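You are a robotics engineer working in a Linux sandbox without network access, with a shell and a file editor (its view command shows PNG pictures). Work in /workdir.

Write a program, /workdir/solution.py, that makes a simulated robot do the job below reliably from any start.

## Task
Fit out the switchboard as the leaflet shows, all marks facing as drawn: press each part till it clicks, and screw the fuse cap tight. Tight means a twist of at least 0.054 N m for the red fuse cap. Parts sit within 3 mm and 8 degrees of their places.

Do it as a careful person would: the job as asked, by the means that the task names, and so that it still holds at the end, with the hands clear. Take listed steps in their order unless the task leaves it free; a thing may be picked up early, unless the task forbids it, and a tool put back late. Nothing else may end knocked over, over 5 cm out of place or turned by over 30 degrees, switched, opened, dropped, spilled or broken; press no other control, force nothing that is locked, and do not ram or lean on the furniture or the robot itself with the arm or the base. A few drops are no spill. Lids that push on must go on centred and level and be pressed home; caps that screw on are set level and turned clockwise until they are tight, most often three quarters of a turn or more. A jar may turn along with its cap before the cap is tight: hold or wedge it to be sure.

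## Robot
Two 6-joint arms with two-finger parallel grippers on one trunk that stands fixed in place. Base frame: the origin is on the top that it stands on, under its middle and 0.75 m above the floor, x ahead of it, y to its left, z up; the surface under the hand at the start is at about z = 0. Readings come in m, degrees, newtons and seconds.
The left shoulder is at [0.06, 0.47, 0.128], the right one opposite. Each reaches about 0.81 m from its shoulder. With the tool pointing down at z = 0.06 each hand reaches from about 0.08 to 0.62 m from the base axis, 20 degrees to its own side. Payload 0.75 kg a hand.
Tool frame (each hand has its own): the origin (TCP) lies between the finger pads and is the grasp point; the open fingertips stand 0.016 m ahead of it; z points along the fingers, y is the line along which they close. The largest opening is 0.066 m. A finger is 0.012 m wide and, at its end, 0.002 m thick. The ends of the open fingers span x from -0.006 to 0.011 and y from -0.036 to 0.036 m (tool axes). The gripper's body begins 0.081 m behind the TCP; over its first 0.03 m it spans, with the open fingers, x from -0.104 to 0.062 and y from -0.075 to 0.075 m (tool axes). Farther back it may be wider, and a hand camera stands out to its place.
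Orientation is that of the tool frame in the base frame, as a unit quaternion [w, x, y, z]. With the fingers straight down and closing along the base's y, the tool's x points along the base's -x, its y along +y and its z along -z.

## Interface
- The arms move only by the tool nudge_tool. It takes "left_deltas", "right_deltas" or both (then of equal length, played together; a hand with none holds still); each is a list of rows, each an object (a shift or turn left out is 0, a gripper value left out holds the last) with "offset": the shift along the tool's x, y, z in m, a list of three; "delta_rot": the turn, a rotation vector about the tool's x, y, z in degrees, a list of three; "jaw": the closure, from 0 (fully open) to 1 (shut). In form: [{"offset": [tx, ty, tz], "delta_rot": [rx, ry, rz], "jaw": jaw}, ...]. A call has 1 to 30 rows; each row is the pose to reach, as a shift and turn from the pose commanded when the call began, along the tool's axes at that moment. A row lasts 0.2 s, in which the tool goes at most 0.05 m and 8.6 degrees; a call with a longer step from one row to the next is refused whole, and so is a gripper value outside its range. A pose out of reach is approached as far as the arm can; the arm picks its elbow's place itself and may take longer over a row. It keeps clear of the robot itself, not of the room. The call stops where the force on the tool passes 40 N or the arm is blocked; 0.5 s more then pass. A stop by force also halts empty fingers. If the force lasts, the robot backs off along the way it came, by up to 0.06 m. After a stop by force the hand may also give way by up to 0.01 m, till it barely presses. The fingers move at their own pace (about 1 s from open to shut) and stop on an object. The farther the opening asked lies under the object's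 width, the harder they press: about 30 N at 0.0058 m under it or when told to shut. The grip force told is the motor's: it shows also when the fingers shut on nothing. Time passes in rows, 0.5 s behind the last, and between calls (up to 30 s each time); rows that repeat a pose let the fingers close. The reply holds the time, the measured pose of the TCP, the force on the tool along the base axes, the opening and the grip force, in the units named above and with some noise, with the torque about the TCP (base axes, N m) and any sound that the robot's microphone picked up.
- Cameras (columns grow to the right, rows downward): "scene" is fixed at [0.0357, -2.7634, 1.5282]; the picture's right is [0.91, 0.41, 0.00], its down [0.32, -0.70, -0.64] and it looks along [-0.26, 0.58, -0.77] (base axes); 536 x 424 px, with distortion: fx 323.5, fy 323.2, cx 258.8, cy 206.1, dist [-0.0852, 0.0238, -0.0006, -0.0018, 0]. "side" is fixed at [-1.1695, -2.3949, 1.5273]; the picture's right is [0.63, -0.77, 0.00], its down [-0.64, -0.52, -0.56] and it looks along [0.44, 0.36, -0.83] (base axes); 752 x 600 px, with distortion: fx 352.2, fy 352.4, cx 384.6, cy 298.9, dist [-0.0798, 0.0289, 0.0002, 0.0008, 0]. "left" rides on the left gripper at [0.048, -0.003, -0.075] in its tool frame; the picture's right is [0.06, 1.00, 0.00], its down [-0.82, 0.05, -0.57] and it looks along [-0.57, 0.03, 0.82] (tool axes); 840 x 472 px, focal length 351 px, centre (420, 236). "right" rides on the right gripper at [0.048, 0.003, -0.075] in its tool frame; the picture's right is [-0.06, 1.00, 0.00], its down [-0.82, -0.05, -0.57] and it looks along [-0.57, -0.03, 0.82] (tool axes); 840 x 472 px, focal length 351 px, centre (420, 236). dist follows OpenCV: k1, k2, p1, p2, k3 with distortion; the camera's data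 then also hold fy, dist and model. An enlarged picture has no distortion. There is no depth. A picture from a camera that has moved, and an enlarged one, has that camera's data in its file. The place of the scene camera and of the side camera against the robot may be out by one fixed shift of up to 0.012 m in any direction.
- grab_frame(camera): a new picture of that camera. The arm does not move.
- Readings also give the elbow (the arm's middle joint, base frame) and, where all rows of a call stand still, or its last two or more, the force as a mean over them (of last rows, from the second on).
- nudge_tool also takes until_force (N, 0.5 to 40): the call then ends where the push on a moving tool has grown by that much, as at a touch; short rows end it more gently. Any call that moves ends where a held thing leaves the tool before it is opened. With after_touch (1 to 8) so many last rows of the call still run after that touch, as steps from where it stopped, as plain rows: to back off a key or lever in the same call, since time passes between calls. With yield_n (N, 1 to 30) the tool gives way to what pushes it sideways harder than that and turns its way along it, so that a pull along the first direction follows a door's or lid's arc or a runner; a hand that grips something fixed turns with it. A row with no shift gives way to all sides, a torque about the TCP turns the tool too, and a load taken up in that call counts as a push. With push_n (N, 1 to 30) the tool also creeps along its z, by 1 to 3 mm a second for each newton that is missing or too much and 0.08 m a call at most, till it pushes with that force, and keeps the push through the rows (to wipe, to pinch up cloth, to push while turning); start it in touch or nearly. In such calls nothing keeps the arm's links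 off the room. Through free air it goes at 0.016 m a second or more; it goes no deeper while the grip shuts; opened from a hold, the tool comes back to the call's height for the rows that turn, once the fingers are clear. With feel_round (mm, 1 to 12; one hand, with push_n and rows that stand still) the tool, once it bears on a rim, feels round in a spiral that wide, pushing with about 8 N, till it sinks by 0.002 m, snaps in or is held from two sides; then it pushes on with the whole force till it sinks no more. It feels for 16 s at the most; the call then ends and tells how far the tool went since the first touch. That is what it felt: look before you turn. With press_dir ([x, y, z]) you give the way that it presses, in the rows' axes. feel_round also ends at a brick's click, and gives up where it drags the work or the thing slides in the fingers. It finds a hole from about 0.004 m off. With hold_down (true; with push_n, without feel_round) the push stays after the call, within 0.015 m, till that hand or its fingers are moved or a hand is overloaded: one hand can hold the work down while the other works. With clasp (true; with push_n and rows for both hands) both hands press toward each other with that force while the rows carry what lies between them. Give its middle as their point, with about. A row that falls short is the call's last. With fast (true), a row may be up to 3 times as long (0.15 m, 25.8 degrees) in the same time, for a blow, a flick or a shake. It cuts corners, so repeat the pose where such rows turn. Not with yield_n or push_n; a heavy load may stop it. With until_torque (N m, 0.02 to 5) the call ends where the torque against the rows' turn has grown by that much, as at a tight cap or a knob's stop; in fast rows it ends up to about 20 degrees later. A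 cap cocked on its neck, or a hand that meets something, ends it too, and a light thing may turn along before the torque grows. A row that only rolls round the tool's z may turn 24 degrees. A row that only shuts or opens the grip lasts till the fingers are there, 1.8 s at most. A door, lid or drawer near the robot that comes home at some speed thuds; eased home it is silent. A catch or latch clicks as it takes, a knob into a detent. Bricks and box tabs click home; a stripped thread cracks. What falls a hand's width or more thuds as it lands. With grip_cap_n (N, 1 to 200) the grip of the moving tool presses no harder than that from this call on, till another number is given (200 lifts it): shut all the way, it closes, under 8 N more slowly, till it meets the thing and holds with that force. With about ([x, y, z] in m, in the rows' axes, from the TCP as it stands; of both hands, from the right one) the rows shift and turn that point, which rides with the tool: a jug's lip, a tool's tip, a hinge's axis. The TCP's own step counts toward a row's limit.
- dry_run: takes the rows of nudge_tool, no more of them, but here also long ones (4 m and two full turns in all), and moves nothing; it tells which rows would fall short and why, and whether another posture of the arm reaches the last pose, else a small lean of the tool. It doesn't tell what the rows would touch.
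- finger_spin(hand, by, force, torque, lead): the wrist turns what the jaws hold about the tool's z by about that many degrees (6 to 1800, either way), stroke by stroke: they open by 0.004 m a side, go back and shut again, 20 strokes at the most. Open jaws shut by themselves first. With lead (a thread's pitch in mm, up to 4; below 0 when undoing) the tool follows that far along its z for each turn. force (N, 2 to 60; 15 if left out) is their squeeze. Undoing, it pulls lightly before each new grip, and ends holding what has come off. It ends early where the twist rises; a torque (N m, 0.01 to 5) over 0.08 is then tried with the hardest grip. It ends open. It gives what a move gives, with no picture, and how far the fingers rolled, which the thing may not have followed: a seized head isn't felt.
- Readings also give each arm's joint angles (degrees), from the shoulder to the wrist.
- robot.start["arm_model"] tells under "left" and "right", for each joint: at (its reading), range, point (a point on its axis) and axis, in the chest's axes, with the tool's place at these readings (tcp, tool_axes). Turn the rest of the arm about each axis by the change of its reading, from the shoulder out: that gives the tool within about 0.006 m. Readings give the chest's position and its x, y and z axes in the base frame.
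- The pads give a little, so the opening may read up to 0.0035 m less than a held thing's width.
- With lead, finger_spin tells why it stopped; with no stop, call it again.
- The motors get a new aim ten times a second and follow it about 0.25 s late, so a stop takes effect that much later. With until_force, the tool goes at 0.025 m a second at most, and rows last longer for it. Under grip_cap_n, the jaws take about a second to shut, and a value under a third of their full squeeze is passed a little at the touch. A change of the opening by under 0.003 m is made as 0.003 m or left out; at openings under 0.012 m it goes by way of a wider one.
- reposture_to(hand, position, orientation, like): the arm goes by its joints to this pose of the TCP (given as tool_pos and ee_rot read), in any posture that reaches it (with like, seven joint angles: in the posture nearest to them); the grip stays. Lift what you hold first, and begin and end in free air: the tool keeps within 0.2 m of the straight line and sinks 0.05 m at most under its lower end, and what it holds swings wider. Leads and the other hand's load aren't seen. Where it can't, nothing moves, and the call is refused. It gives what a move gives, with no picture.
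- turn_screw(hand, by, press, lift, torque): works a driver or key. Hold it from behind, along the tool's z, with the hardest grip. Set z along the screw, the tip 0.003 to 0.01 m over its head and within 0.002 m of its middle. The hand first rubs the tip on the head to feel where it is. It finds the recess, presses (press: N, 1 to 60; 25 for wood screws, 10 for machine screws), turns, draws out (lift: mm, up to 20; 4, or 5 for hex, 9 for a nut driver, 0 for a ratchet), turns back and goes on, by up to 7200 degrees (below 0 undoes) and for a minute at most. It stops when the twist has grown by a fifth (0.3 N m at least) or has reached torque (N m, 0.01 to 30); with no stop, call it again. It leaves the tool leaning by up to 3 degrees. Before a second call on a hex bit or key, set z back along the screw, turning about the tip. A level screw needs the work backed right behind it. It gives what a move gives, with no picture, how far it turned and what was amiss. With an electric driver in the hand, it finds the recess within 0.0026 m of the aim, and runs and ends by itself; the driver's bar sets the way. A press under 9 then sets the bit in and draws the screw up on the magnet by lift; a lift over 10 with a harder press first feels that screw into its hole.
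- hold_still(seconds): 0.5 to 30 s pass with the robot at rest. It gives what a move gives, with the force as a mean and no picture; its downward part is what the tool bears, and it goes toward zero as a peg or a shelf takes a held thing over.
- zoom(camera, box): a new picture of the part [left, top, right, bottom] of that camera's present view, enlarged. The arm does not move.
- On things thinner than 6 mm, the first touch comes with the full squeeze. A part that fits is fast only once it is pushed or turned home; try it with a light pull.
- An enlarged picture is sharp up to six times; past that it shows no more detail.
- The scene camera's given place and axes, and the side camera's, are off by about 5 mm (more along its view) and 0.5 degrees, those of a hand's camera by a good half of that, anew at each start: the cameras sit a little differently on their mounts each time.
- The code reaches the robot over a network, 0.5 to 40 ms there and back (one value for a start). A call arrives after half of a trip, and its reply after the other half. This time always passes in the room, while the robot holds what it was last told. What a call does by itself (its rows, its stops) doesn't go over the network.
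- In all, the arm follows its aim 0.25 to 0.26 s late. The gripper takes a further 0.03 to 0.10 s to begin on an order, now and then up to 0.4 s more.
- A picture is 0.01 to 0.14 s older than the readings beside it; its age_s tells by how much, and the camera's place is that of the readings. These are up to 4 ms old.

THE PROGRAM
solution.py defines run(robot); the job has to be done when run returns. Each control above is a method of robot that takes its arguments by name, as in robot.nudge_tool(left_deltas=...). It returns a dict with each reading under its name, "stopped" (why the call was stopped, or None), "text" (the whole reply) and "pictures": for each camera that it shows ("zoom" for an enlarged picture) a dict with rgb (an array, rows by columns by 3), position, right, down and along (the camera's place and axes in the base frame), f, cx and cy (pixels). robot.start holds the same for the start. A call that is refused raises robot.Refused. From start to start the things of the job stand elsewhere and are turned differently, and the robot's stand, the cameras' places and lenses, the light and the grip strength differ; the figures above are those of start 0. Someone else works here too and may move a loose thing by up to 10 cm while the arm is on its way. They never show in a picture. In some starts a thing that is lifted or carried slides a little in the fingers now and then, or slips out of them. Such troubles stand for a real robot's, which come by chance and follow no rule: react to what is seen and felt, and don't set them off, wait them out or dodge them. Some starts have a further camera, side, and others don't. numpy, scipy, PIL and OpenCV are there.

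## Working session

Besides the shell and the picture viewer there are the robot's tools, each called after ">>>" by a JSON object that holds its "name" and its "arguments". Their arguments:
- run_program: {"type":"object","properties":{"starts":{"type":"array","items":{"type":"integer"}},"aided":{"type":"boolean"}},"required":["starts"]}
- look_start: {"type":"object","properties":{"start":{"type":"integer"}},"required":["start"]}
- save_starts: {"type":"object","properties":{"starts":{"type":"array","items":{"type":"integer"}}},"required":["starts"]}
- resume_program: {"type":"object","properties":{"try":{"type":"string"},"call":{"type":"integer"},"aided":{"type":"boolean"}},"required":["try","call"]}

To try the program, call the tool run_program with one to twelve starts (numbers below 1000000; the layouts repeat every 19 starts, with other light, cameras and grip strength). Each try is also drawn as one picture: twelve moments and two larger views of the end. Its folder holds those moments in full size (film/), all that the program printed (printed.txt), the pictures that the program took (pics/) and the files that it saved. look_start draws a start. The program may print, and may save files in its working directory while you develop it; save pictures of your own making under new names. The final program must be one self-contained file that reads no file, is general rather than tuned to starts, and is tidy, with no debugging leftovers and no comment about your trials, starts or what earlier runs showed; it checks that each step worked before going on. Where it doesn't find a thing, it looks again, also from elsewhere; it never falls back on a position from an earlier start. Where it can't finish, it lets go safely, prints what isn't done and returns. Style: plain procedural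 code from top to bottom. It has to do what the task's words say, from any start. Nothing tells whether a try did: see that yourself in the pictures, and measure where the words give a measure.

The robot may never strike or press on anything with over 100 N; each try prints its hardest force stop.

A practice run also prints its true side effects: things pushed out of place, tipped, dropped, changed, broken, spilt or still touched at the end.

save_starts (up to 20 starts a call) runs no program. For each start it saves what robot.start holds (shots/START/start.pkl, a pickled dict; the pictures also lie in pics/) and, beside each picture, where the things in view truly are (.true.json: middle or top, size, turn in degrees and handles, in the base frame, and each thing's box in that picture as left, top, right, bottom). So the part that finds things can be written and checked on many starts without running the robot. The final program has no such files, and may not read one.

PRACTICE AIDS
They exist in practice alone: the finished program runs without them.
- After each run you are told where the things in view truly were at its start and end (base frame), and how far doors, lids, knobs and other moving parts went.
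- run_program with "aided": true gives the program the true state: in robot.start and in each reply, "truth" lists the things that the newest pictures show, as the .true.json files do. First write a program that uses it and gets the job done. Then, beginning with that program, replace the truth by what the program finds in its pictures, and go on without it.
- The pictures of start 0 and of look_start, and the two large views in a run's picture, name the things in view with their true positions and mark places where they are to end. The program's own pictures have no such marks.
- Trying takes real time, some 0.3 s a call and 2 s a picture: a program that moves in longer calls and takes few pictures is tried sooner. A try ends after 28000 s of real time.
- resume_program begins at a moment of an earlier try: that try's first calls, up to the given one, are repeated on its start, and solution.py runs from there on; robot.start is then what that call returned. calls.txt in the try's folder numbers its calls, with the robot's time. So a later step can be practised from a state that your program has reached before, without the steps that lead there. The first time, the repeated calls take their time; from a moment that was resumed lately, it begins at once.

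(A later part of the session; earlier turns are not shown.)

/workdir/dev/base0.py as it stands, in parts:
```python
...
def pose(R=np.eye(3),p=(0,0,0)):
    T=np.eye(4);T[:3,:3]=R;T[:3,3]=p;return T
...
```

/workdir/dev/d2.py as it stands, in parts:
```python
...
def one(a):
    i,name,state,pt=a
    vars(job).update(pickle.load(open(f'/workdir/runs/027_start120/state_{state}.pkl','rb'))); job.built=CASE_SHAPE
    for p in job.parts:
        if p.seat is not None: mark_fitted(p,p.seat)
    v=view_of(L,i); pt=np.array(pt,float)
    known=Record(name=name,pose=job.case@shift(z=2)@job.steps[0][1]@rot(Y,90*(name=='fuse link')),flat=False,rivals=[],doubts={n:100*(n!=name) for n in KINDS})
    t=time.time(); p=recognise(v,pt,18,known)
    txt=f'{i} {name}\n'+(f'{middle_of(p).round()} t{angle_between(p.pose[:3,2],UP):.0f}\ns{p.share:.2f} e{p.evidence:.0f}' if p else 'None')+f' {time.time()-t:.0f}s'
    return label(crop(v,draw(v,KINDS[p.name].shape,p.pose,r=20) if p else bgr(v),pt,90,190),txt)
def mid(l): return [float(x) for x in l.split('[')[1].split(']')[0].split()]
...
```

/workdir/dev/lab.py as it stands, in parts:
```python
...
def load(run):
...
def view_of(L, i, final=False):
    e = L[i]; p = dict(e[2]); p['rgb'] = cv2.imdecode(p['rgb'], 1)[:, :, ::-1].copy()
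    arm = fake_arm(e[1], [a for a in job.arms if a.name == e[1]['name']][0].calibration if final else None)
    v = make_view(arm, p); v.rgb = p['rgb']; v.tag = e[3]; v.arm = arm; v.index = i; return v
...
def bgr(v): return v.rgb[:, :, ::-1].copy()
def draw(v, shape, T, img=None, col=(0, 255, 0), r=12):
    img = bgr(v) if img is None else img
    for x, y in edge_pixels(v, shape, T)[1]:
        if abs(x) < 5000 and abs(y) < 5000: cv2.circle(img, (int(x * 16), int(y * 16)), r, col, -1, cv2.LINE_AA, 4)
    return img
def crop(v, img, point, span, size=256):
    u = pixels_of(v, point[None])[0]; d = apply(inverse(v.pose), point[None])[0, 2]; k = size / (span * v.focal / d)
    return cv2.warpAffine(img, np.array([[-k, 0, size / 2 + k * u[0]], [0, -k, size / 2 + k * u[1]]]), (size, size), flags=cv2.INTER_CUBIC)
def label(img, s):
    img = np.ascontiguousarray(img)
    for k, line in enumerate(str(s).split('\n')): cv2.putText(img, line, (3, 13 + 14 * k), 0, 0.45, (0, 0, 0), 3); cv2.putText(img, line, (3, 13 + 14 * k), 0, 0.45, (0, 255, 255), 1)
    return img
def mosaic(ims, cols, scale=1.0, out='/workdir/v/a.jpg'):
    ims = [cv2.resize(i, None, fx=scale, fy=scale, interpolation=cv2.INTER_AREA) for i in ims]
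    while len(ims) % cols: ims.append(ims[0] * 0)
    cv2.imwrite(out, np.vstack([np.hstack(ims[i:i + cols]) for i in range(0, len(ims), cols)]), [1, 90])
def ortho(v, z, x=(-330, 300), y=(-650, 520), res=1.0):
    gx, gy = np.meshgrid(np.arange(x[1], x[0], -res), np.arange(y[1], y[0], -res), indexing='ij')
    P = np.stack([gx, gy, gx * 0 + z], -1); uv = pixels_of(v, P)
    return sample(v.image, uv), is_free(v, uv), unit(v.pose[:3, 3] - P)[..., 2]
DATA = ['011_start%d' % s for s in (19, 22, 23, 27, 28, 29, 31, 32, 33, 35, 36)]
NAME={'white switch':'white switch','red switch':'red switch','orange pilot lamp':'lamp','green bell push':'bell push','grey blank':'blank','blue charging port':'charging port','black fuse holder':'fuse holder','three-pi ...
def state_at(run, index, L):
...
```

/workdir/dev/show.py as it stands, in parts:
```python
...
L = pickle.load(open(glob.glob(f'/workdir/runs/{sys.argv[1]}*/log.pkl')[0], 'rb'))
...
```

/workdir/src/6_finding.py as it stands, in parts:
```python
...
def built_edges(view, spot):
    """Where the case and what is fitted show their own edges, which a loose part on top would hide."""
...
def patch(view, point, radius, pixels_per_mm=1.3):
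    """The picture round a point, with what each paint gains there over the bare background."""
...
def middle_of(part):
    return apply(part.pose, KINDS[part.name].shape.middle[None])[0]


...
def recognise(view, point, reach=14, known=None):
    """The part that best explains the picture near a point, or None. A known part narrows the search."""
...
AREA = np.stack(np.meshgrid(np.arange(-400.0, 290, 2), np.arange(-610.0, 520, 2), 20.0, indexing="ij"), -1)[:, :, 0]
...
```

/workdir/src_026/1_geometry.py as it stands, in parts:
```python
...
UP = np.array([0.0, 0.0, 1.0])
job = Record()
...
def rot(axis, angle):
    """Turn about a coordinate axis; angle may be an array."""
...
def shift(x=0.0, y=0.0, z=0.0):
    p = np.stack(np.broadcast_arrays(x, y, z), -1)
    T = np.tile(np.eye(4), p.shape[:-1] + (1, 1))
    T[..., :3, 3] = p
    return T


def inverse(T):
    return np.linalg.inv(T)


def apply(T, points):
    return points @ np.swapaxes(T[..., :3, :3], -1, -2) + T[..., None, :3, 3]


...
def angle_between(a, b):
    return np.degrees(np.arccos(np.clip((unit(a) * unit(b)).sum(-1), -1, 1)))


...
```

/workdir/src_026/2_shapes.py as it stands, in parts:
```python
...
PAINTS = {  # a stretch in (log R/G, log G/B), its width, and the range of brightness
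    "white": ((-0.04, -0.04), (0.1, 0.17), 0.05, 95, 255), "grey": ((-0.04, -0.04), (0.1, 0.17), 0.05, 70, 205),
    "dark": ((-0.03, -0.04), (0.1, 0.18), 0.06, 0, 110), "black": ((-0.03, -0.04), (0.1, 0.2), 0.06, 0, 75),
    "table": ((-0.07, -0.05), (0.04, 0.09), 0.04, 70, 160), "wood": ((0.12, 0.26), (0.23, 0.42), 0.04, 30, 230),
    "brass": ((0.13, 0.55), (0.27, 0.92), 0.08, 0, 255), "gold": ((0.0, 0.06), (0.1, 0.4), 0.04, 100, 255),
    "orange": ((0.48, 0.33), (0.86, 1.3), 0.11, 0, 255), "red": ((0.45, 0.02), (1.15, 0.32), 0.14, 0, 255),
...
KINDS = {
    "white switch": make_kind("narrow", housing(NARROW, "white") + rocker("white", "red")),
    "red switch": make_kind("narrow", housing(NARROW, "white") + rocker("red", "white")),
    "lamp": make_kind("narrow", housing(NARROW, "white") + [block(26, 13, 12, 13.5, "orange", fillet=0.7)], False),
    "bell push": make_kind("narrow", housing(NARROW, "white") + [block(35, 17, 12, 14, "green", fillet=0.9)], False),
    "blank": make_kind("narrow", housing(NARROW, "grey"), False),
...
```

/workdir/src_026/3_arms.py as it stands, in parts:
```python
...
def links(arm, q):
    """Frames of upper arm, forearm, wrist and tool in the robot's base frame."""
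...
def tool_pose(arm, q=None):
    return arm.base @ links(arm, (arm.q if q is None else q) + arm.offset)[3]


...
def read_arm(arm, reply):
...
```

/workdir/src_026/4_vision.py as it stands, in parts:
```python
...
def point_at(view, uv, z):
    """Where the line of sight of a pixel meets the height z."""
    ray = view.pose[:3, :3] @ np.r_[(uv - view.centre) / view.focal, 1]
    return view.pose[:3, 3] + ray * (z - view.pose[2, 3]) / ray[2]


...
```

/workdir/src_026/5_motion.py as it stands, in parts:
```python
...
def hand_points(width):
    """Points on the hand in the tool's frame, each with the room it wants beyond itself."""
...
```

View /workdir/v/a.jpg

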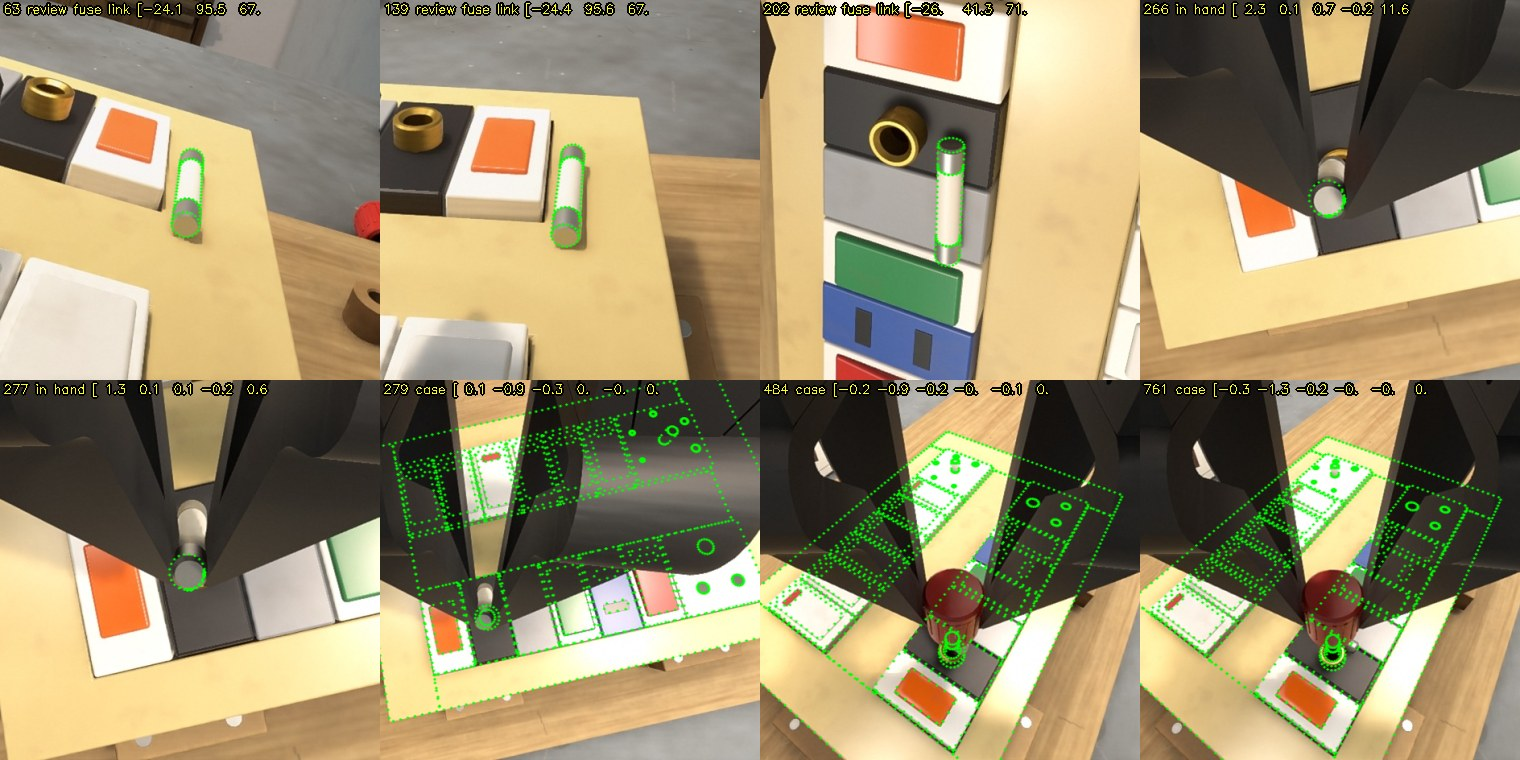

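```bash
cd /workdir && cat dev/log.py | head -70; cat dev/hist.py; sed -n '1894,1912p' runs/028_start120/calls.txt | cut -c1-150 | head -5; wc -l runs/028_start120/calls.txt
```

```text
import pickle, time, re, traceback, resource
np.set_printoptions(precision=1, suppress=True, linewidth=200)
LOG, NOTES = [], []
_make_view, _run = make_view, run
def snap(arm): return dict(name=arm.name, q=arm.q.copy(), width=arm.width, cal=arm.calibration.copy(), nominal=arm.nominal_mount)
def log_reply(control, kw, r):
    job.time = r['time_s']; job.last = r; job.calls = getattr(job, 'calls', 0) + 1
    LOG.append(('act', control, kw, {k: v for k, v in r.items() if k not in ('pictures', 'text')}))
    extra = [l for l in r['text'].split('\n') if not re.match(r'(left|right)[_ ]|time_s|chest|head pan|heard: snap$', l)]
    if r['stopped'] or extra: note('   !!', control, str(r['stopped'])[:110], str([l for l in extra if not l.startswith(('stop', 'the call'))])[:140])
def make_view(arm, picture):
    v = _make_view(arm, picture); v.index = len(LOG); job.calls = getattr(job, 'calls', 0) + 1
    LOG.append(('view', snap(arm), {k: (cv2.imencode('.jpg', x[:, :, ::-1], [1, 93])[1] if k == 'rgb' else x) for k, x in picture.items()}, getattr(job, 'tag', None), getattr(job, 'time', 0)))
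    return v
def note(*words, view=None, shape=None, T=None):
    text = ' '.join('%.2f' % w if isinstance(w, float) else str(w) for w in words)
    NOTES.append('%d %.0f %s%s' % (getattr(job, 'calls', 0), getattr(job, 'time', 0), text, ' #%d' % view.index if view else ''))
    if view: LOG.append(('drawn', view.index, text, edge_pixels(view, shape, T)[1] if shape else np.zeros((0, 2)), pixels_of(view, apply(T, shape.middle[None]))[0] if shape else None))
def note_seen(word, point, view, part):
    if not view: return note(word, 'no view', point)
    if not part: return note(word, 'nothing', point, view=view)
    note(word, part.name, middle_of(part), 't%.0f' % angle_between(part.pose[:3, 2], UP), 'd%.1f' % length((middle_of(part) - point)[:2]), part.share, 'e%.0f' % getattr(part, 'evidence', 0), sorted(round(d) for d in part.doubts.values())[1:2], view=view, shape=KINDS[part.name].shape, T=part.pose)
def save_log():
    pickle.dump(LOG, open('log.pkl', 'wb')); open('notes.txt', 'w').write('\n'.join(NOTES) + '\n')
def checkpoint(label=''):
    note('checkpoint', label, 'rss %d' % (resource.getrusage(0).ru_maxrss // 1024)); open('notes.txt', 'w').write('\n'.join(NOTES) + '\n')
    pickle.dump({k: v for k, v in vars(job).items() if k not in ('robot', 'last')}, open('state_%d.pkl' % job.calls, 'wb'))
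def restore(robot, path):
    vars(job).update(pickle.load(open(path, 'rb'))); job.robot = robot; job.last = robot.start
def run(robot):
    try: _run(robot)
    except Exception: note('   !! CRASH', traceback.format_exc()); raise
    finally: save_log()
def final_check():
    """dev only: pictures of the finished work"""
    built = [p for p in job.parts if p.seat is not None]
    job.supports = job.supports + [box((-80, 80), (-118, 118), (0, 100))]
    for y in (-60, 60):
        v = look_at(np.array([0, y, 70.0]), 190, 170)
        note("final", view=v)
    for arm in job.arms: travel(arm, HOME, OPEN)
def run(robot):
    try: _run(robot); final_check()
    except Exception: note('   !! CRASH', traceback.format_exc()); raise
    finally: save_log()
# usage: hist.py run first last  -> commanded vs reached, per call
exec(open('/workdir/dev/lab.py').read())
L=load(sys.argv[1]+'*');a,b=int(sys.argv[2]),int(sys.argv[3]);n=0;cmd={};np.set_printoptions(precision=1)
for e in L:
    if e[0] not in('act','view'): continue
    n+=1
    if e[0]=='view':
        if a<=n<=b: print(n,'view',L.index(e) if 0 else '')
        continue
    k=e[2]
    for arm in job.arms:
        read_arm(arm,e[3]);h=arm.name;mine=False
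        if e[1]=='reposture_to' and k['hand']==h:
            w,x,y,z=k['orientation'];cmd[h]=shift(*np.multiply(k['position'],1000));cmd[h][:3,:3]=Rotation.from_quat([x,y,z,w]).as_matrix();mine=True
        if h+'_deltas' in k:
            r=k[h+'_deltas'][-1];cmd[h]=cmd[h]@moved(np.eye(4),np.r_[np.multiply(r['offset'],1000),r['delta_rot']]);mine=True
        if k.get('hand')==h: mine=True
        if mine and a<=n<=b:
            q=solve_links(arm,cmd[h]);print(n,e[3]['time_s'],e[1][:5],h[0],len(k.get(h+'_deltas',[])),'at',(tool_pose(arm)@GRIP_POINT)[:3,3],'q',arm.q.round(),'lag',(q+sag(arm,q)-arm.q),'F',np.round(e[3][h+'_ft_force']),'w',round(arm.width,1),{x:y for x,y in k.items() if 'deltas' not in x and x not in('hand','position','orientation')} or '',e[3]['stopped'] or '')
1894 3666.8 s nudge_tool
1895 3666.8 s zoom
1896 3671.7 s nudge_tool
1897 3671.8 s zoom
1898 3673.6 s nudge_tool
2133 runs/028_start120/calls.txt
```

```bash
cd /workdir && cat > dev/h2.py <<'EOF'
exec(open('/workdir/dev/lab.py').read())
load('024_start120'); L=pickle.load(open('/workdir/runs/028_start120/log.pkl','rb')); np.set_printoptions(precision=0)
n=702; rng=[tuple(map(int,a.split('-'))) for a in sys.argv[1:]]
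for i,e in enumerate(L):
    if e[0] not in ('act','view'): continue
    n+=1
    if not any(a<=n<=b for a,b in rng): continue
    if e[0]=='view': print(n,'view',e[1]['name'],'#',i); continue
    for a in job.arms: read_arm(a,e[3])
    h='left' if 'left_deltas' in e[2] or e[2].get('hand')=='left' else 'right'; a=job.arms[h=='right']; o=job.arms[h=='left']
    fr=links(a,a.q+a.offset)
    print(n,e[1][:5],h,'q',a.q,'tcp',tool_pose(a)[:3,3],'wrist',(a.base@fr[2])[:3,3],'elbow',(a.base@fr[1])[:3,3],'F',a.force,'other',o.q[:3],[k for k in e[3] if not k.startswith(('left_','right_','chest','time','stopped','head'))],(e[3]['stopped'] or '')[:40])
EOF
python3 dev/h2.py 1266-1283 1888-1928; grep -v "on case nothing" runs/028_start120/notes.txt | awk '$1>=1876 && $1<=1906' | cut -c1-120; grep -c "clue nothing" runs/028_start120/notes.txt; tail -5 runs/028_start120/notes.txt | cut -c1-200
```

```text
1266 view left # 674
1267 nudge left q [-85. -19. 118. -14.  80. -87.] tcp [-289.  109.  192.] wrist [-238.  108.  385.] elbow [-265.  403.  430.] F [ 0.  0. -2.] other [  0. -25.  95.] ["left joints allow a turn about the tool's z of"] 
1268 view left # 676
1269 nudge left q [-77.  29.  62. -28.  93. -82.] tcp [-246. -120.  188.] wrist [-146. -120.  361.] elbow [-216.  171.  361.] F [-1.  6. -2.] other [  0. -25.  95.] ["left joints allow a turn about the tool's z of"] 
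1270 view left # 678
1271 nudge left q [ -0. -25.  95.   0.  95.  -0.] tcp [-11. 360. 332.] wrist [-51. 365. 527.] elbow [-333.  364.  425.] F [-1. -0.  0.] other [  0. -25.  95.] ["left joints allow a turn about the tool's z of"] 
1272 nudge right q [ 83. -11. 110.  15.  83.  78.] tcp [-290. -287.  194.] wrist [-239. -286.  387.] elbow [-273. -580.  435.] F [ 0.  1. -1.] other [ -0. -25.  95.] ["right joints allow a turn about the tool's z of"] 
1273 view right # 681
1274 nudge right q [138. -25. 140.   4.  78.  26.] tcp [-396. -488.  105.] wrist [-422. -448.  299.] elbow [-218. -628.  426.] F [-3.  3.  1.] other [ -0. -25.  95.] ['right hand out of reach, approached as far as the arm can', "right joints allow a turn about the tool's z of"] 
1275 repos right q [138. -25. 140.   4.  78.  26.] tcp [-395. -488.  105.] wrist [-422. -448.  299.] elbow [-218. -628.  426.] F [ 2. -0. -0.] other [ -0. -25.  95.] [] 
1276 nudge right q [138. -28. 136.   4.  85.  26.] tcp [-395. -489.  135.] wrist [-421. -449.  329.] elbow [-207. -637.  422.] F [ 0. -2.  0.] other [ -0. -25.  95.] ["right joints allow a turn about the tool's z of"] 
1277 nudge right q [141. -27. 139.   4.  81.  23.] tcp [-394. -498.  115.] wrist [-425. -458.  308.] elbow [-208. -631.  424.] F [-0.  1.  1.] other [ -0. -25.  95.] ['right hand out of reach, approached as far as the arm can', "right joints allow a turn about the tool's z of"] 
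1278 view right # 686
1279 nudge right q [ -7. -25.  92.   0.  98.  -1.] tcp [ -22. -609.  351.] wrist [ -72. -602.  544.] elbow [-346. -571.  425.] F [-0. -1. -1.] other [ -0. -25.  95.] ["right joints allow a turn about the tool's z of"] 
1280 repos right q [ -7. -25.  92.   0.  98.  -1.] tcp [ -22. -609.  351.] wrist [ -72. -602.  544.] elbow [-346. -571.  425.] F [-1. -1. -0.] other [ -0. -25.  95.] [] 
1281 nudge right q [ -7. -22.  84.   0. 104.  -1.] tcp [ -22. -609.  378.] wrist [ -69. -602.  572.] elbow [-331. -573.  429.] F [-1. -0. -3.] other [  0. -25.  95.] ["right joints allow a turn about the tool's z of"] 
1282 nudge right q [ -0. -25.  95.  -0.  95.   0.] tcp [ -12. -581.  338.] wrist [ -64. -579.  530.] elbow [-346. -580.  426.] F [ 3. -1.  3.] other [  0. -25.  95.] ["right joints allow a turn about the tool's z of"] 
1283 nudge left q [-98.  -3. 109.   1.  67. 110.] tcp [-312.   18.  150.] wrist [-309.   33.  349.] elbow [-268.  319.  430.] F [ 0.  4. -0.] other [ -0. -25.  95.] ["left joints allow a turn about the tool's z of"] 
1888 nudge right q [121. -14. 139.  16.  82.  -8.] tcp [-393. -481.   92.] wrist [-392. -382.  265.] elbow [-264. -594.  434.] F [1. 0. 0.] other [  0. -25.  95.] ["right joints allow a turn about the tool's z of"] 
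1889 view right # 1451
1890 nudge right q [ 109.    6.  110.   -6.   50. -100.] tcp [-394. -188.   97.] wrist [-394. -240.  290.] elbow [-303. -494.  421.] F [-1. -0. -1.] other [  0. -25.  95.] ["right joints allow a turn about the tool's z of"] 
1891 view right # 1454
1892 nudge right q [  5. -30. 103.  -0.  93.  -3.] tcp [ -41. -564.  313.] wrist [ -87. -564.  507.] elbow [-373. -588.  417.] F [-3. -1. -4.] other [  0. -25.  95.] ["right joints allow a turn about the tool's z of"] 
1893 nudge right q [  1. -25.  95.  -0.  95.   1.] tcp [ -13. -578.  334.] wrist [ -62. -576.  528.] elbow [-344. -581.  426.] F [-2.  0. -4.] other [  0. -25.  95.] ["right joints allow a turn about the tool's z of"] 
1894 nudge left q [-91.  -2. 127. -34.  57. -46.] tcp [-367.   67.   87.] wrist [-267.   67.  261.] elbow [-262.  315.  429.] F [ 0. -3. -1.] other [  1. -25.  95.] ["left joints allow a turn about the tool's z of"] 
1895 view left # 1459
1896 nudge left q [-133.  -26.  142.  -10.   69.  -16.] tcp [-401.  270.   97.] wrist [-393.  224.  291.] elbow [-209.  420.  422.] F [ -7. -11.   1.] other [  1. -25.  95.] ["left joints allow a turn about the tool's z of"] 
1897 view left # 1462
1898 nudge left q [-137.  -27.  142.   -7.   69.  -21.] tcp [-399.  271.   98.] wrist [-399.  233.  294.] elbow [-202.  420.  421.] F [ -8. -10.   0.] other [  1. -25.  95.] ['left hand out of reach, approached as far as the arm can', "left joints allow a turn about the tool's z of"] 
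1899 repos left q [-137.  -27.  142.   -7.   70.  -21.] tcp [-397.  270.   98.] wrist [-399.  232.  294.] elbow [-202.  420.  421.] F [ 2. -1.  1.] other [  1. -25.  95.] [] 
1900 nudge left q [-136.  -30.  138.   -7.   76.  -22.] tcp [-398.  271.  129.] wrist [-398.  233.  325.] elbow [-192.  430.  417.] F [ 2.  2. -0.] other [  1. -25.  95.] ["left joints allow a turn about the tool's z of"] 
1901 nudge left q [-140.  -28.  140.   -4.   76.  -25.] tcp [-389.  279.  111.] wrist [-408.  241.  306.] elbow [-195.  420.  420.] F [ 1. -0.  2.] other [  1. -25.  95.] ['left hand out of reach, approached as far as the arm can', "left joints allow a turn about the tool's z of"] 
1902 repos left q [-140.  -28.  140.   -4.   76.  -25.] tcp [-389.  280.  111.] wrist [-408.  241.  306.] elbow [-195.  420.  420.] F [ 2.  1. -0.] other [  1. -25.  95.] [] 
1903 nudge left q [-140.  -30.  136.   -4.   83.  -25.] tcp [-389.  279.  142.] wrist [-407.  241.  337.] elbow [-186.  428.  416.] F [ 0. -0.  0.] other [  1. -25.  95.] ["left joints allow a turn about the tool's z of"] 
1904 nudge left q [-142.  -27.  140.   -3.   78.  -26.] tcp [-385.  284.  115.] wrist [-414.  246.  308.] elbow [-194.  416.  420.] F [-0. -1.  2.] other [  0. -25.  95.] ['left hand out of reach, approached as far as the arm can', "left joints allow a turn about the tool's z of"] 
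1905 view left # 1471
1906 nudge left q [ 60. -18. 136.  12.  82.  -5.] tcp [-219.  513.  109.] wrist [-146.  561.  289.] elbow [-279.  333.  431.] F [ -4. -10.   4.] other [  1. -25.  95.] ["left joints allow a turn about the tool's z of", 'stops so far'] stopped in row 30 (left hand): the force
1907 repos left q [ 60. -18. 136.  12.  82.  -5.] tcp [-219.  513.  109.] wrist [-146.  561.  288.] elbow [-279.  334.  431.] F [ 0. -1.  2.] other [  1. -25.  95.] ['stops so far'] 
1908 nudge left q [ 60. -21. 132.  12.  88.  -3.] tcp [-219.  513.  139.] wrist [-147.  560.  319.] elbow [-288.  319.  429.] F [ 1. -2. -0.] other [  1. -25.  95.] ["left joints allow a turn about the tool's z of", 'stops so far'] 
1909 nudge left q [ 63. -21. 133.  11.  89.  -0.] tcp [-227.  509.  136.] wrist [-161.  566.  315.] elbow [-284.  318.  429.] F [ -4. -12.   3.] other [  1. -25.  95.] ["left joints allow a turn about the tool's z of", 'stops so far'] stopped in row 4 (left hand): the force 
1910 repos left q [ 63. -21. 133.  11.  89.  -0.] tcp [-228.  510.  136.] wrist [-160.  566.  315.] elbow [-284.  318.  429.] F [ 1.  2. -0.] other [  0. -25.  95.] ['stops so far'] 
1911 nudge left q [ 63. -23. 129.  11.  95.   1.] tcp [-227.  509.  166.] wrist [-161.  565.  345.] elbow [-290.  307.  427.] F [-1.  0. -0.] other [  0. -25.  95.] ["left joints allow a turn about the tool's z of", 'stops so far'] 
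1912 nudge left q [ 65. -23. 129.  10.  94.   2.] tcp [-231.  508.  163.] wrist [-168.  568.  343.] elbow [-288.  306.  426.] F [-1. -6.  1.] other [  1. -25.  95.] ["left joints allow a turn about the tool's z of", 'stops so far'] stopped in row 4 (left hand): the force 
1913 repos left q [ 65. -23. 129.  10.  95.   2.] tcp [-231.  508.  163.] wrist [-168.  568.  343.] elbow [-288.  306.  427.] F [-1.  1.  0.] other [  0. -25.  95.] ['stops so far'] 
1914 nudge left q [ 65. -25. 125.  10. 100.   3.] tcp [-231.  507.  193.] wrist [-169.  566.  373.] elbow [-292.  297.  424.] F [-1. -0. -1.] other [  0. -25.  95.] ["left joints allow a turn about the tool's z of", 'stops so far'] 
1915 view left # 1482
1916 nudge left q [ 67. -25. 125.  10. 100.   4.] tcp [-231.  507.  192.] wrist [-173.  569.  372.] elbow [-290.  298.  425.] F [-2. -8.  1.] other [  1. -25.  95.] ["left joints allow a turn about the tool's z of", 'stops so far'] stopped in row 3 (left hand): the force 
1917 repos left q [ 66. -25. 125.  10. 100.   4.] tcp [-231.  507.  192.] wrist [-173.  569.  372.] elbow [-290.  298.  425.] F [ 1. -0.  0.] other [  1. -25.  95.] ['stops so far'] 
1918 nudge left q [ 66. -26. 120.  10. 106.   5.] tcp [-231.  507.  222.] wrist [-173.  568.  402.] elbow [-292.  294.  424.] F [-1. -1. -1.] other [  1. -25.  95.] ["left joints allow a turn about the tool's z of", 'stops so far'] 
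1919 nudge left q [ 68. -26. 120.   9. 105.   6.] tcp [-230.  506.  218.] wrist [-178.  569.  400.] elbow [-290.  292.  423.] F [-1. -6.  0.] other [  1. -25.  95.] ["left joints allow a turn about the tool's z of", 'stops so far'] stopped in row 3 (left hand): the force 
1920 repos left q [ 68. -26. 120.   9. 105.   6.] tcp [-231.  507.  218.] wrist [-178.  570.  400.] elbow [-290.  292.  423.] F [-1. -0. -1.] other [  1. -25.  95.] ['stops so far'] 
1921 nudge left q [ 68. -26. 115.   9. 111.   7.] tcp [-231.  507.  248.] wrist [-178.  569.  430.] elbow [-291.  291.  423.] F [-0. -1.  0.] other [  1. -25.  95.] ["left joints allow a turn about the tool's z of", 'stops so far'] 
1922 nudge left q [ 69. -27. 115.   8. 110.   8.] tcp [-230.  508.  244.] wrist [-182.  569.  428.] elbow [-290.  289.  423.] F [-2. -5. -0.] other [  1. -25.  95.] ["left joints allow a turn about the tool's z of", 'stops so far'] stopped in row 3 (left hand): the force 
1923 repos left q [ 69. -27. 115.   8. 110.   8.] tcp [-230.  508.  244.] wrist [-182.  569.  428.] elbow [-290.  289.  423.] F [-1. -1.  0.] other [  0. -25.  95.] ['stops so far'] 
1924 nudge left q [ 69. -26. 109.   8. 115.   9.] tcp [-230.  507.  272.] wrist [-182.  570.  456.] elbow [-289.  292.  423.] F [-1. -1. -4.] other [  0. -25.  95.] ["left joints allow a turn about the tool's z of", 'stops so far'] 
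1925 view left # 1493
1926 nudge left q [ -9.  -9. 135.  -3.  81.  19.] tcp [-110.  323.   87.] wrist [ -9. 323. 259.] elbow [-251.  363.  433.] F [ 1.  0. -1.] other [  0. -25.  95.] ["left joints allow a turn about the tool's z of", 'stops so far'] 
1927 view left # 1496
1928 nudge left q [-42.   5. 118. -18.  78.  -9.] tcp [-110.  137.   87.] wrist [-11. 137. 260.] elbow [-198.  307.  421.] F [-1.  0. -1.] other [  0. -25.  95.] ["left joints allow a turn about the tool's z of", 'stops so far'] 
1887 3641 clue nothing [-146. -374.   20.] #1448
1889 3648 clue nothing [-400. -518.   20.] #1451
1891 3653 clue nothing [-400. -176.   20.] #1454
1895 3667 clue nothing [-400.   62.   20.] #1459
1897 3672 clue nothing [-400.  296.   20.] #1462
1898 3674    !! travel fell short [ 7.8 -0.7 -0.9 -5.9 -5.3  5.8]
1901 3677    !! travel fell short [ 4.2 -1.7 -2.8 -2.7  1.   2.3]
1905 3681 clue nothing [-370.  298.   20.] #1471
1906 3688    !! nudge_tool stopped in row 30 (left hand): the force on the tool passed its limit at 40 N (the readings a
1906 3688    !! travel fell short [-64.   -6.6  -0.1  -4.7   4.1   1. ]
33
2129 3995 final #1777
2130 3998    !! nudge_tool None []
2131 3998 final #1780
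2132 4001    !! nudge_tool None []
2133 4003    !! nudge_tool None []
```

```bash
cd /workdir && python3 dev/show.py 028 1482 1493 1777 1780 full raw && cp v/a.jpg v/b.jpg && cat > dev/a2.py <<'EOF'
exec(open('/workdir/dev/lab.py').read())
load('024_start120'); L=pickle.load(open('/workdir/runs/028_start120/log.pkl','rb'))
idx=[i for i in range(1400,1776) if L[i][0]=='view' and L[i][2]['f']<360]; print(len(idx), job.arms[0].base[:3,3])
O=[ortho(view_of(L,i),5,(-520,420),(-900,760),1.2) for i in idx]
w=np.array([f*np.clip(z-0.15,0,1)**10 for _,f,z in O]); im=(np.array([o for o,_,_ in O])*w[...,None]).sum(0)/(w.sum(0)[...,None]+1e-20)
a=np.ascontiguousarray(np.uint8(im[...,::-1]))
for y in range(-800,800,100): cv2.putText(a,str(y),(int((760-y)/1.2)-10,12),0,0.4,(0,0,255)); a[14:22,int((760-y)/1.2)]=(0,0,255)
for x in range(-500,420,100): cv2.putText(a,str(x),(0,int((420-x)/1.2)+4),0,0.4,(0,0,255))
cv2.imwrite('/workdir/v/a.jpg',a)
EOF
python3 dev/a2.py
```

```text
40 [-322.61 -108.74    2.31]
```

View /workdir/v/b.jpg

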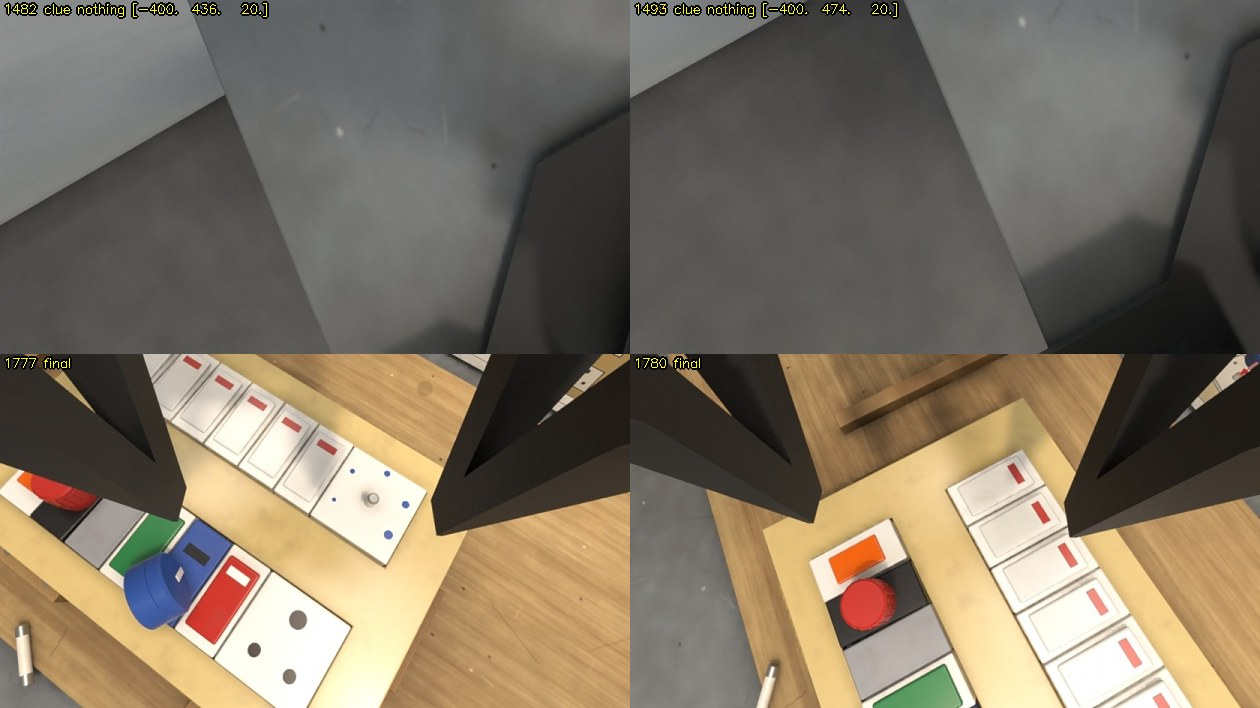

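View /workdir/v/a.jpg

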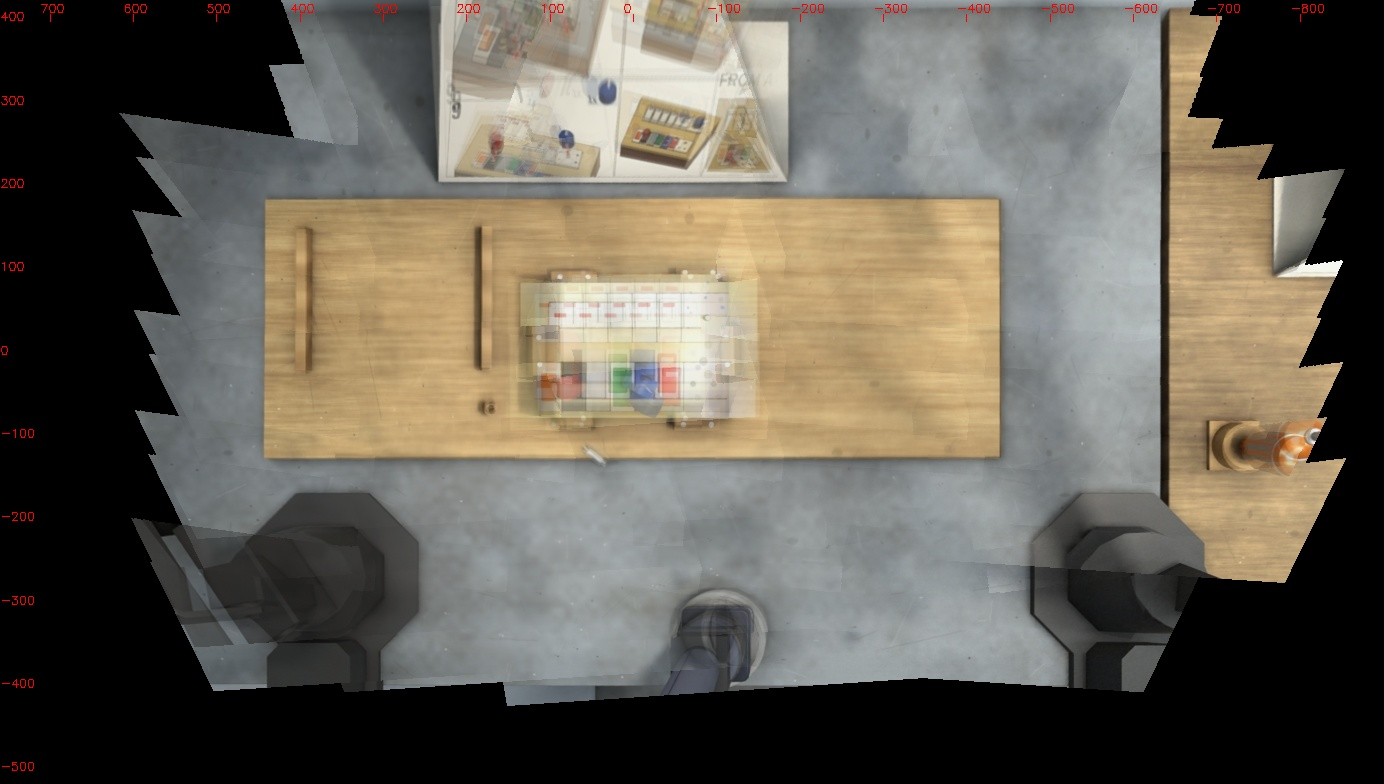

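```bash
cd /workdir && cat > dev/a3.py <<'EOF'
exec(open('/workdir/dev/lab.py').read())
load('024_start120'); L=pickle.load(open('/workdir/runs/028_start120/log.pkl','rb')); B=inverse(job.arms[0].base)
for i,pts in ((1482,[(0,225),(227,96)]),(1493,[(630-630,98),(810-630,0)])):
    v=view_of(L,i)
    for u,w in pts:
        uv=np.array([839-u*840/630,471-w*472/354]); print(i,'wall foot, base frame',apply(B,point_at(v,uv,-750)[None])[0].round())
for a in job.arms[:1]:
    for q in ([60,-18,136,12,82,-5],[68,-26,120,9,105,6]):
        h=hand_points(66); print('hand max y at the stop',(apply(B@tool_pose(a,np.array(q,float)),h[:,:3])[:,1]+h[:,3]).max().round())
for s in range(132,144):
    L=load(f'026_start{s}'); out=[]
    for a in job.arms:
        Q=[]
        for e in L:
            if e[0]=='act': read_arm(a,e[3]); Q.append(a.q)
        Q=np.array(Q); h=hand_points(66); y=(a.side*apply(links(a,Q+a.offset)[3],h[:,:3])[...,1]+h[:,3]).max()
        out.append((a.name,(a.side*Q[:,0]).min().round(),(a.side*Q[:,0]).max().round(),y.round()))
    print(s,out)
EOF
python3 dev/a3.py | sed 's/np.float64//g'; grep -h -B3 "==== fuse cap" runs/026_start*/notes.txt runs/024_start*/notes.txt | grep "pushed" | cut -c1-60 | awk '{$1="";$2="";print}' | tr '\n' ';'; grep -n "on case" runs/028_start120/notes.txt | awk -F'[: ]' '$2>1662 && $2<1740' | cut -c1-70 | tr '\n' ';'
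```

```text
1482 wall foot, base frame [-865.  749. -750.]
1482 wall foot, base frame [-539.  746. -749.]
1493 wall foot, base frame [-702.  749. -749.]
1493 wall foot, base frame [-510.  749. -749.]
hand max y at the stop 762.0
hand max y at the stop 763.0
132 [('left', (-86.0), (0.0), (554.0)), ('right', (-91.0), (0.0), (553.0))]
133 [('left', (-90.0), (0.0), (553.0)), ('right', (-92.0), (9.0), (576.0))]
134 [('left', (-87.0), (1.0), (555.0)), ('right', (-114.0), (17.0), (664.0))]
135 [('left', (-106.0), (1.0), (561.0)), ('right', (-90.0), (1.0), (556.0))]
136 [('left', (-115.0), (0.0), (552.0)), ('right', (-87.0), (0.0), (554.0))]
137 [('left', (-105.0), (1.0), (556.0)), ('right', (-110.0), (1.0), (555.0))]
138 [('left', (-121.0), (4.0), (577.0)), ('right', (-109.0), (0.0), (556.0))]
139 [('left', (-88.0), (9.0), (592.0)), ('right', (-91.0), (0.0), (556.0))]
140 [('left', (-97.0), (21.0), (616.0)), ('right', (-93.0), (7.0), (602.0))]
141 [('left', (-81.0), (1.0), (556.0)), ('right', (-88.0), (25.0), (641.0))]
142 [('left', (-82.0), (1.0), (558.0)), ('right', (-111.0), (0.0), (556.0))]
143 [('left', (-110.0), (0.0), (554.0)), ('right', (-88.0), (8.0), (581.0))]
  pushed [ 0.7 -1.4 -2.8] [-0.3 0.8 3.5];  pushed [ 1.3 -1.6 -2.4] [-1.4 0.4 6.6];  pushed [-0.1 0.4 -3.4] [0. 0.3 6. ];  pushed [ 1. -0.8 -2.6] [-1.1 0.7 5.4];  pushed [-0.1 -0.7 -1.8] [-1.7 0.3 5. ];  pushed [ 0.3 -1.4 -2.9] [-1.8 1.7 6.4];  pushed [ 1.5 -0.5 -2.2] [0. 0.4 7.6];  pushed [ 0.4 -0.9 -2. ] [-1.1 1.9 4.4];  pushed [ 0.4 -0.9 -2.2] [-0.3 1.2 4.8];  pushed [ 1.1 -1.3 -3.6] [-2.1 1.9 6.1];  pushed [ 1.2 -1.5 -2.7] [-0.2 1.2 5.4];  pushed [ 0.2 -1.1 -2. ] [-0.7 0.4 7.3];  pushed [ 0.9 -1. -2.2] [-0.9 1.2 4. ];  pushed [ 0.8 -0.8 -0.9] [-1.3 2. 4.4];  pushed [ 0.8 -1.4 -2.6] [-0.9 1.5 7.2];  pushed [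 1. -0.8 -1. ] [ 1. -0.9 5.6];  pushed [ 0.9 -0.9 -2.5] [-1. -0.6 5.8];  pushed [ 0.8 -1.1 -2.2] [-0.3 1.3 4.2];  pushed [ 1.5 -1.9 -3. ] [-1.2 1.2 4.8];  pushed [ 0.8 -0.5 -0.4] [ 0.8 -0.7 5.6];  pushed [ 0.6 -0.3 -2.4] [-1.3 2.4 5.4];  pushed [ 1.4 -0.9 -2.8] [-0.2 0.6 5.5];  pushed [ 0.1 -0.9 -0.9] [ 0.7 -1.5 5.1];418:1670 3339 on case nothing [ 30. -32.  72.] #1161;419:1672 3341 on case nothing [30.  0. 72.] #1164;420:1674 3343 on case nothing [  0. -32.  72.] #1167;421:1676 3345 on case nothing [ 0.  0. 72.] #1170;422:1678 3348 on case nothing [ 60. -32.  72.] #1173;423:1680 3350 on case nothing [ 30. -64.  72.] #1176;424:1682 3352 on case nothing [60.  0. 72.] #1179;425:1684 3354 on case nothing [  0. -64.  72.] #1182;426:1686 3356 on case nothing [ 60. -64.  72.] #1185;427:1688 3359 on case nothing [-30. -32.  72.] #1188;428:1690 3362 on case nothing [30. 32. 72.] #1191;429:1692 3364 on case nothing [-30.   0.  72.] #1194;430:1694 3366 on case nothing [ 0. 32. 72.] #1197;431:1696 3368 on case nothing [60. 32. 72.] #1200;432:1698 3370 on case nothing [-30. -64.  72.] #1203;433:1700 3373 on case nothing [ 30. -96.  72.] #1206;434:1702 3375 on case nothing [  0. -96.  72.] #1209;435:1704 3378 on case nothing [-30.  32.  72.] #1212;436:1706 3381 on case nothing [ 60. -96.  72.] #1215;437:1708 3384 on case nothing [-60. -32.  72.] #1218;438:1710 3386 on case nothing [-60.   0.  72.] #1221;439:1712 3388 on case nothing [30. 64. 72.] #1224;440:1714 3391 on case nothing [-30. -96.  72.] #1227;441:1716 3393 on case nothing [ 0. 64. 72.] #1230;442:1718 3396 on case nothing [-60. -64.  72.] #1233;443:1720 3399 on case nothing [60. 64. 72.] #1236;444:1722 3401 on case nothing [-60.  32.  72.] #1239;445:1724 3403 on case nothing [-30.  64.  72.] #1242;446:1726 3406 on case nothing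 [-60. -96.  72.] #1245;447:1728 3409 on case nothing [30. 96. 72.] #1248;448:1730 3411 on case nothing [-60.  64.  72.] #1251;449:1732 3413 on case nothing [ 0. 96. 72.] #1254;450:1734 3415 on case nothing [60. 96. 72.] #1257;451:1736 3417 on case nothing [-30.  96.  72.] #1260;452:1738 3419 on case nothing [-60.  96.  72.] #1263;
```

```bash
cd /workdir
cat > dev/d3.py <<'EOF'
exec(open('/workdir/dev/lab.py').read())
from multiprocessing import Pool
load('024_start120'); L=pickle.load(open('/workdir/runs/028_start120/log.pkl','rb'))
def one(a):
    i,name,state,pt=a
    vars(job).update(pickle.load(open(f'/workdir/runs/028_start120/state_{state}.pkl','rb')))
    v=view_of(L,i); pt=np.array(pt,float)
    known=Record(name=name,pose=job.case@shift(z=2)@job.steps[0][1]@rot(Y,90*(name=='fuse link')),flat=False,rivals=[],doubts={n:100*(n!=name) for n in KINDS})
    t=time.time(); p=recognise(v,pt,18,known)
    s=patch(v,pt,52); g=s.gains[list(PAINTS).index('blue')]; g2=g-built_edges(v,s)
    txt=f'{i} {name}\n'+(f'{middle_of(p).round()} t{angle_between(p.pose[:3,2],UP):.0f}\ns{p.share:.2f} e{p.evidence:.0f}' if p else 'None')+f' {time.time()-t:.0f}s n{(g2>0.08).sum()}'
    return [label(crop(v,draw(v,KINDS[p.name].shape,p.pose,r=20) if p else bgr(v),pt,104,250),txt), cv2.resize(np.uint8(np.clip(128+g2*700,0,255))[::-1,::-1,None].repeat(3,2),(250,250))]
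J=[(1188,'knob',1660,(-30,-32,72)),(1194,'knob',1660,(-30,0,72)),(1218,'knob',1660,(-60,-32,72)),(1221,'knob',1660,(-60,0,72)),(1777,'knob',1660,(-55,-8,72)),(1167,'knob',1660,(0,-32,72))]
with Pool(2) as P: mosaic(sum(P.map(one,J),[]),6)
EOF
python3 dev/d3.py
```

```text
(no output)
```

View /workdir/v/a.jpg

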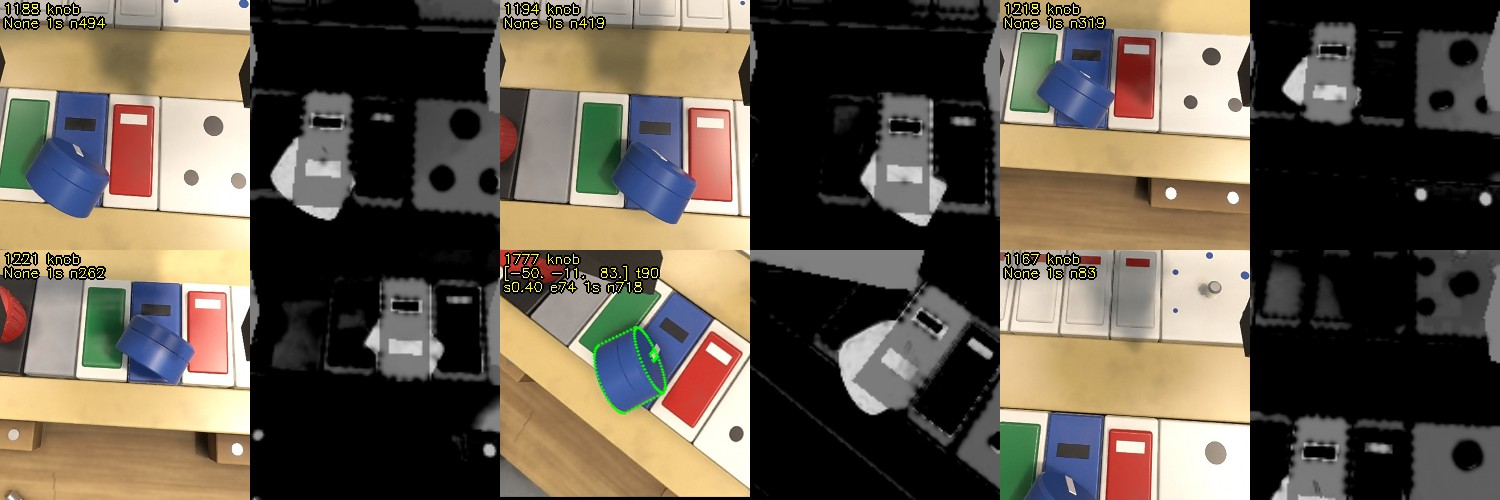

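```bash
cd /workdir && sed 's/^def one(a):/import inspect\nexec(open("src\/6_finding.py").read().replace("return part if part.evidence > least and part.share > 0.33 else None","return part"))\ndef one(a):/' dev/d3.py > dev/d3b.py && python3 dev/d3b.py
```

```text
(no output)
```

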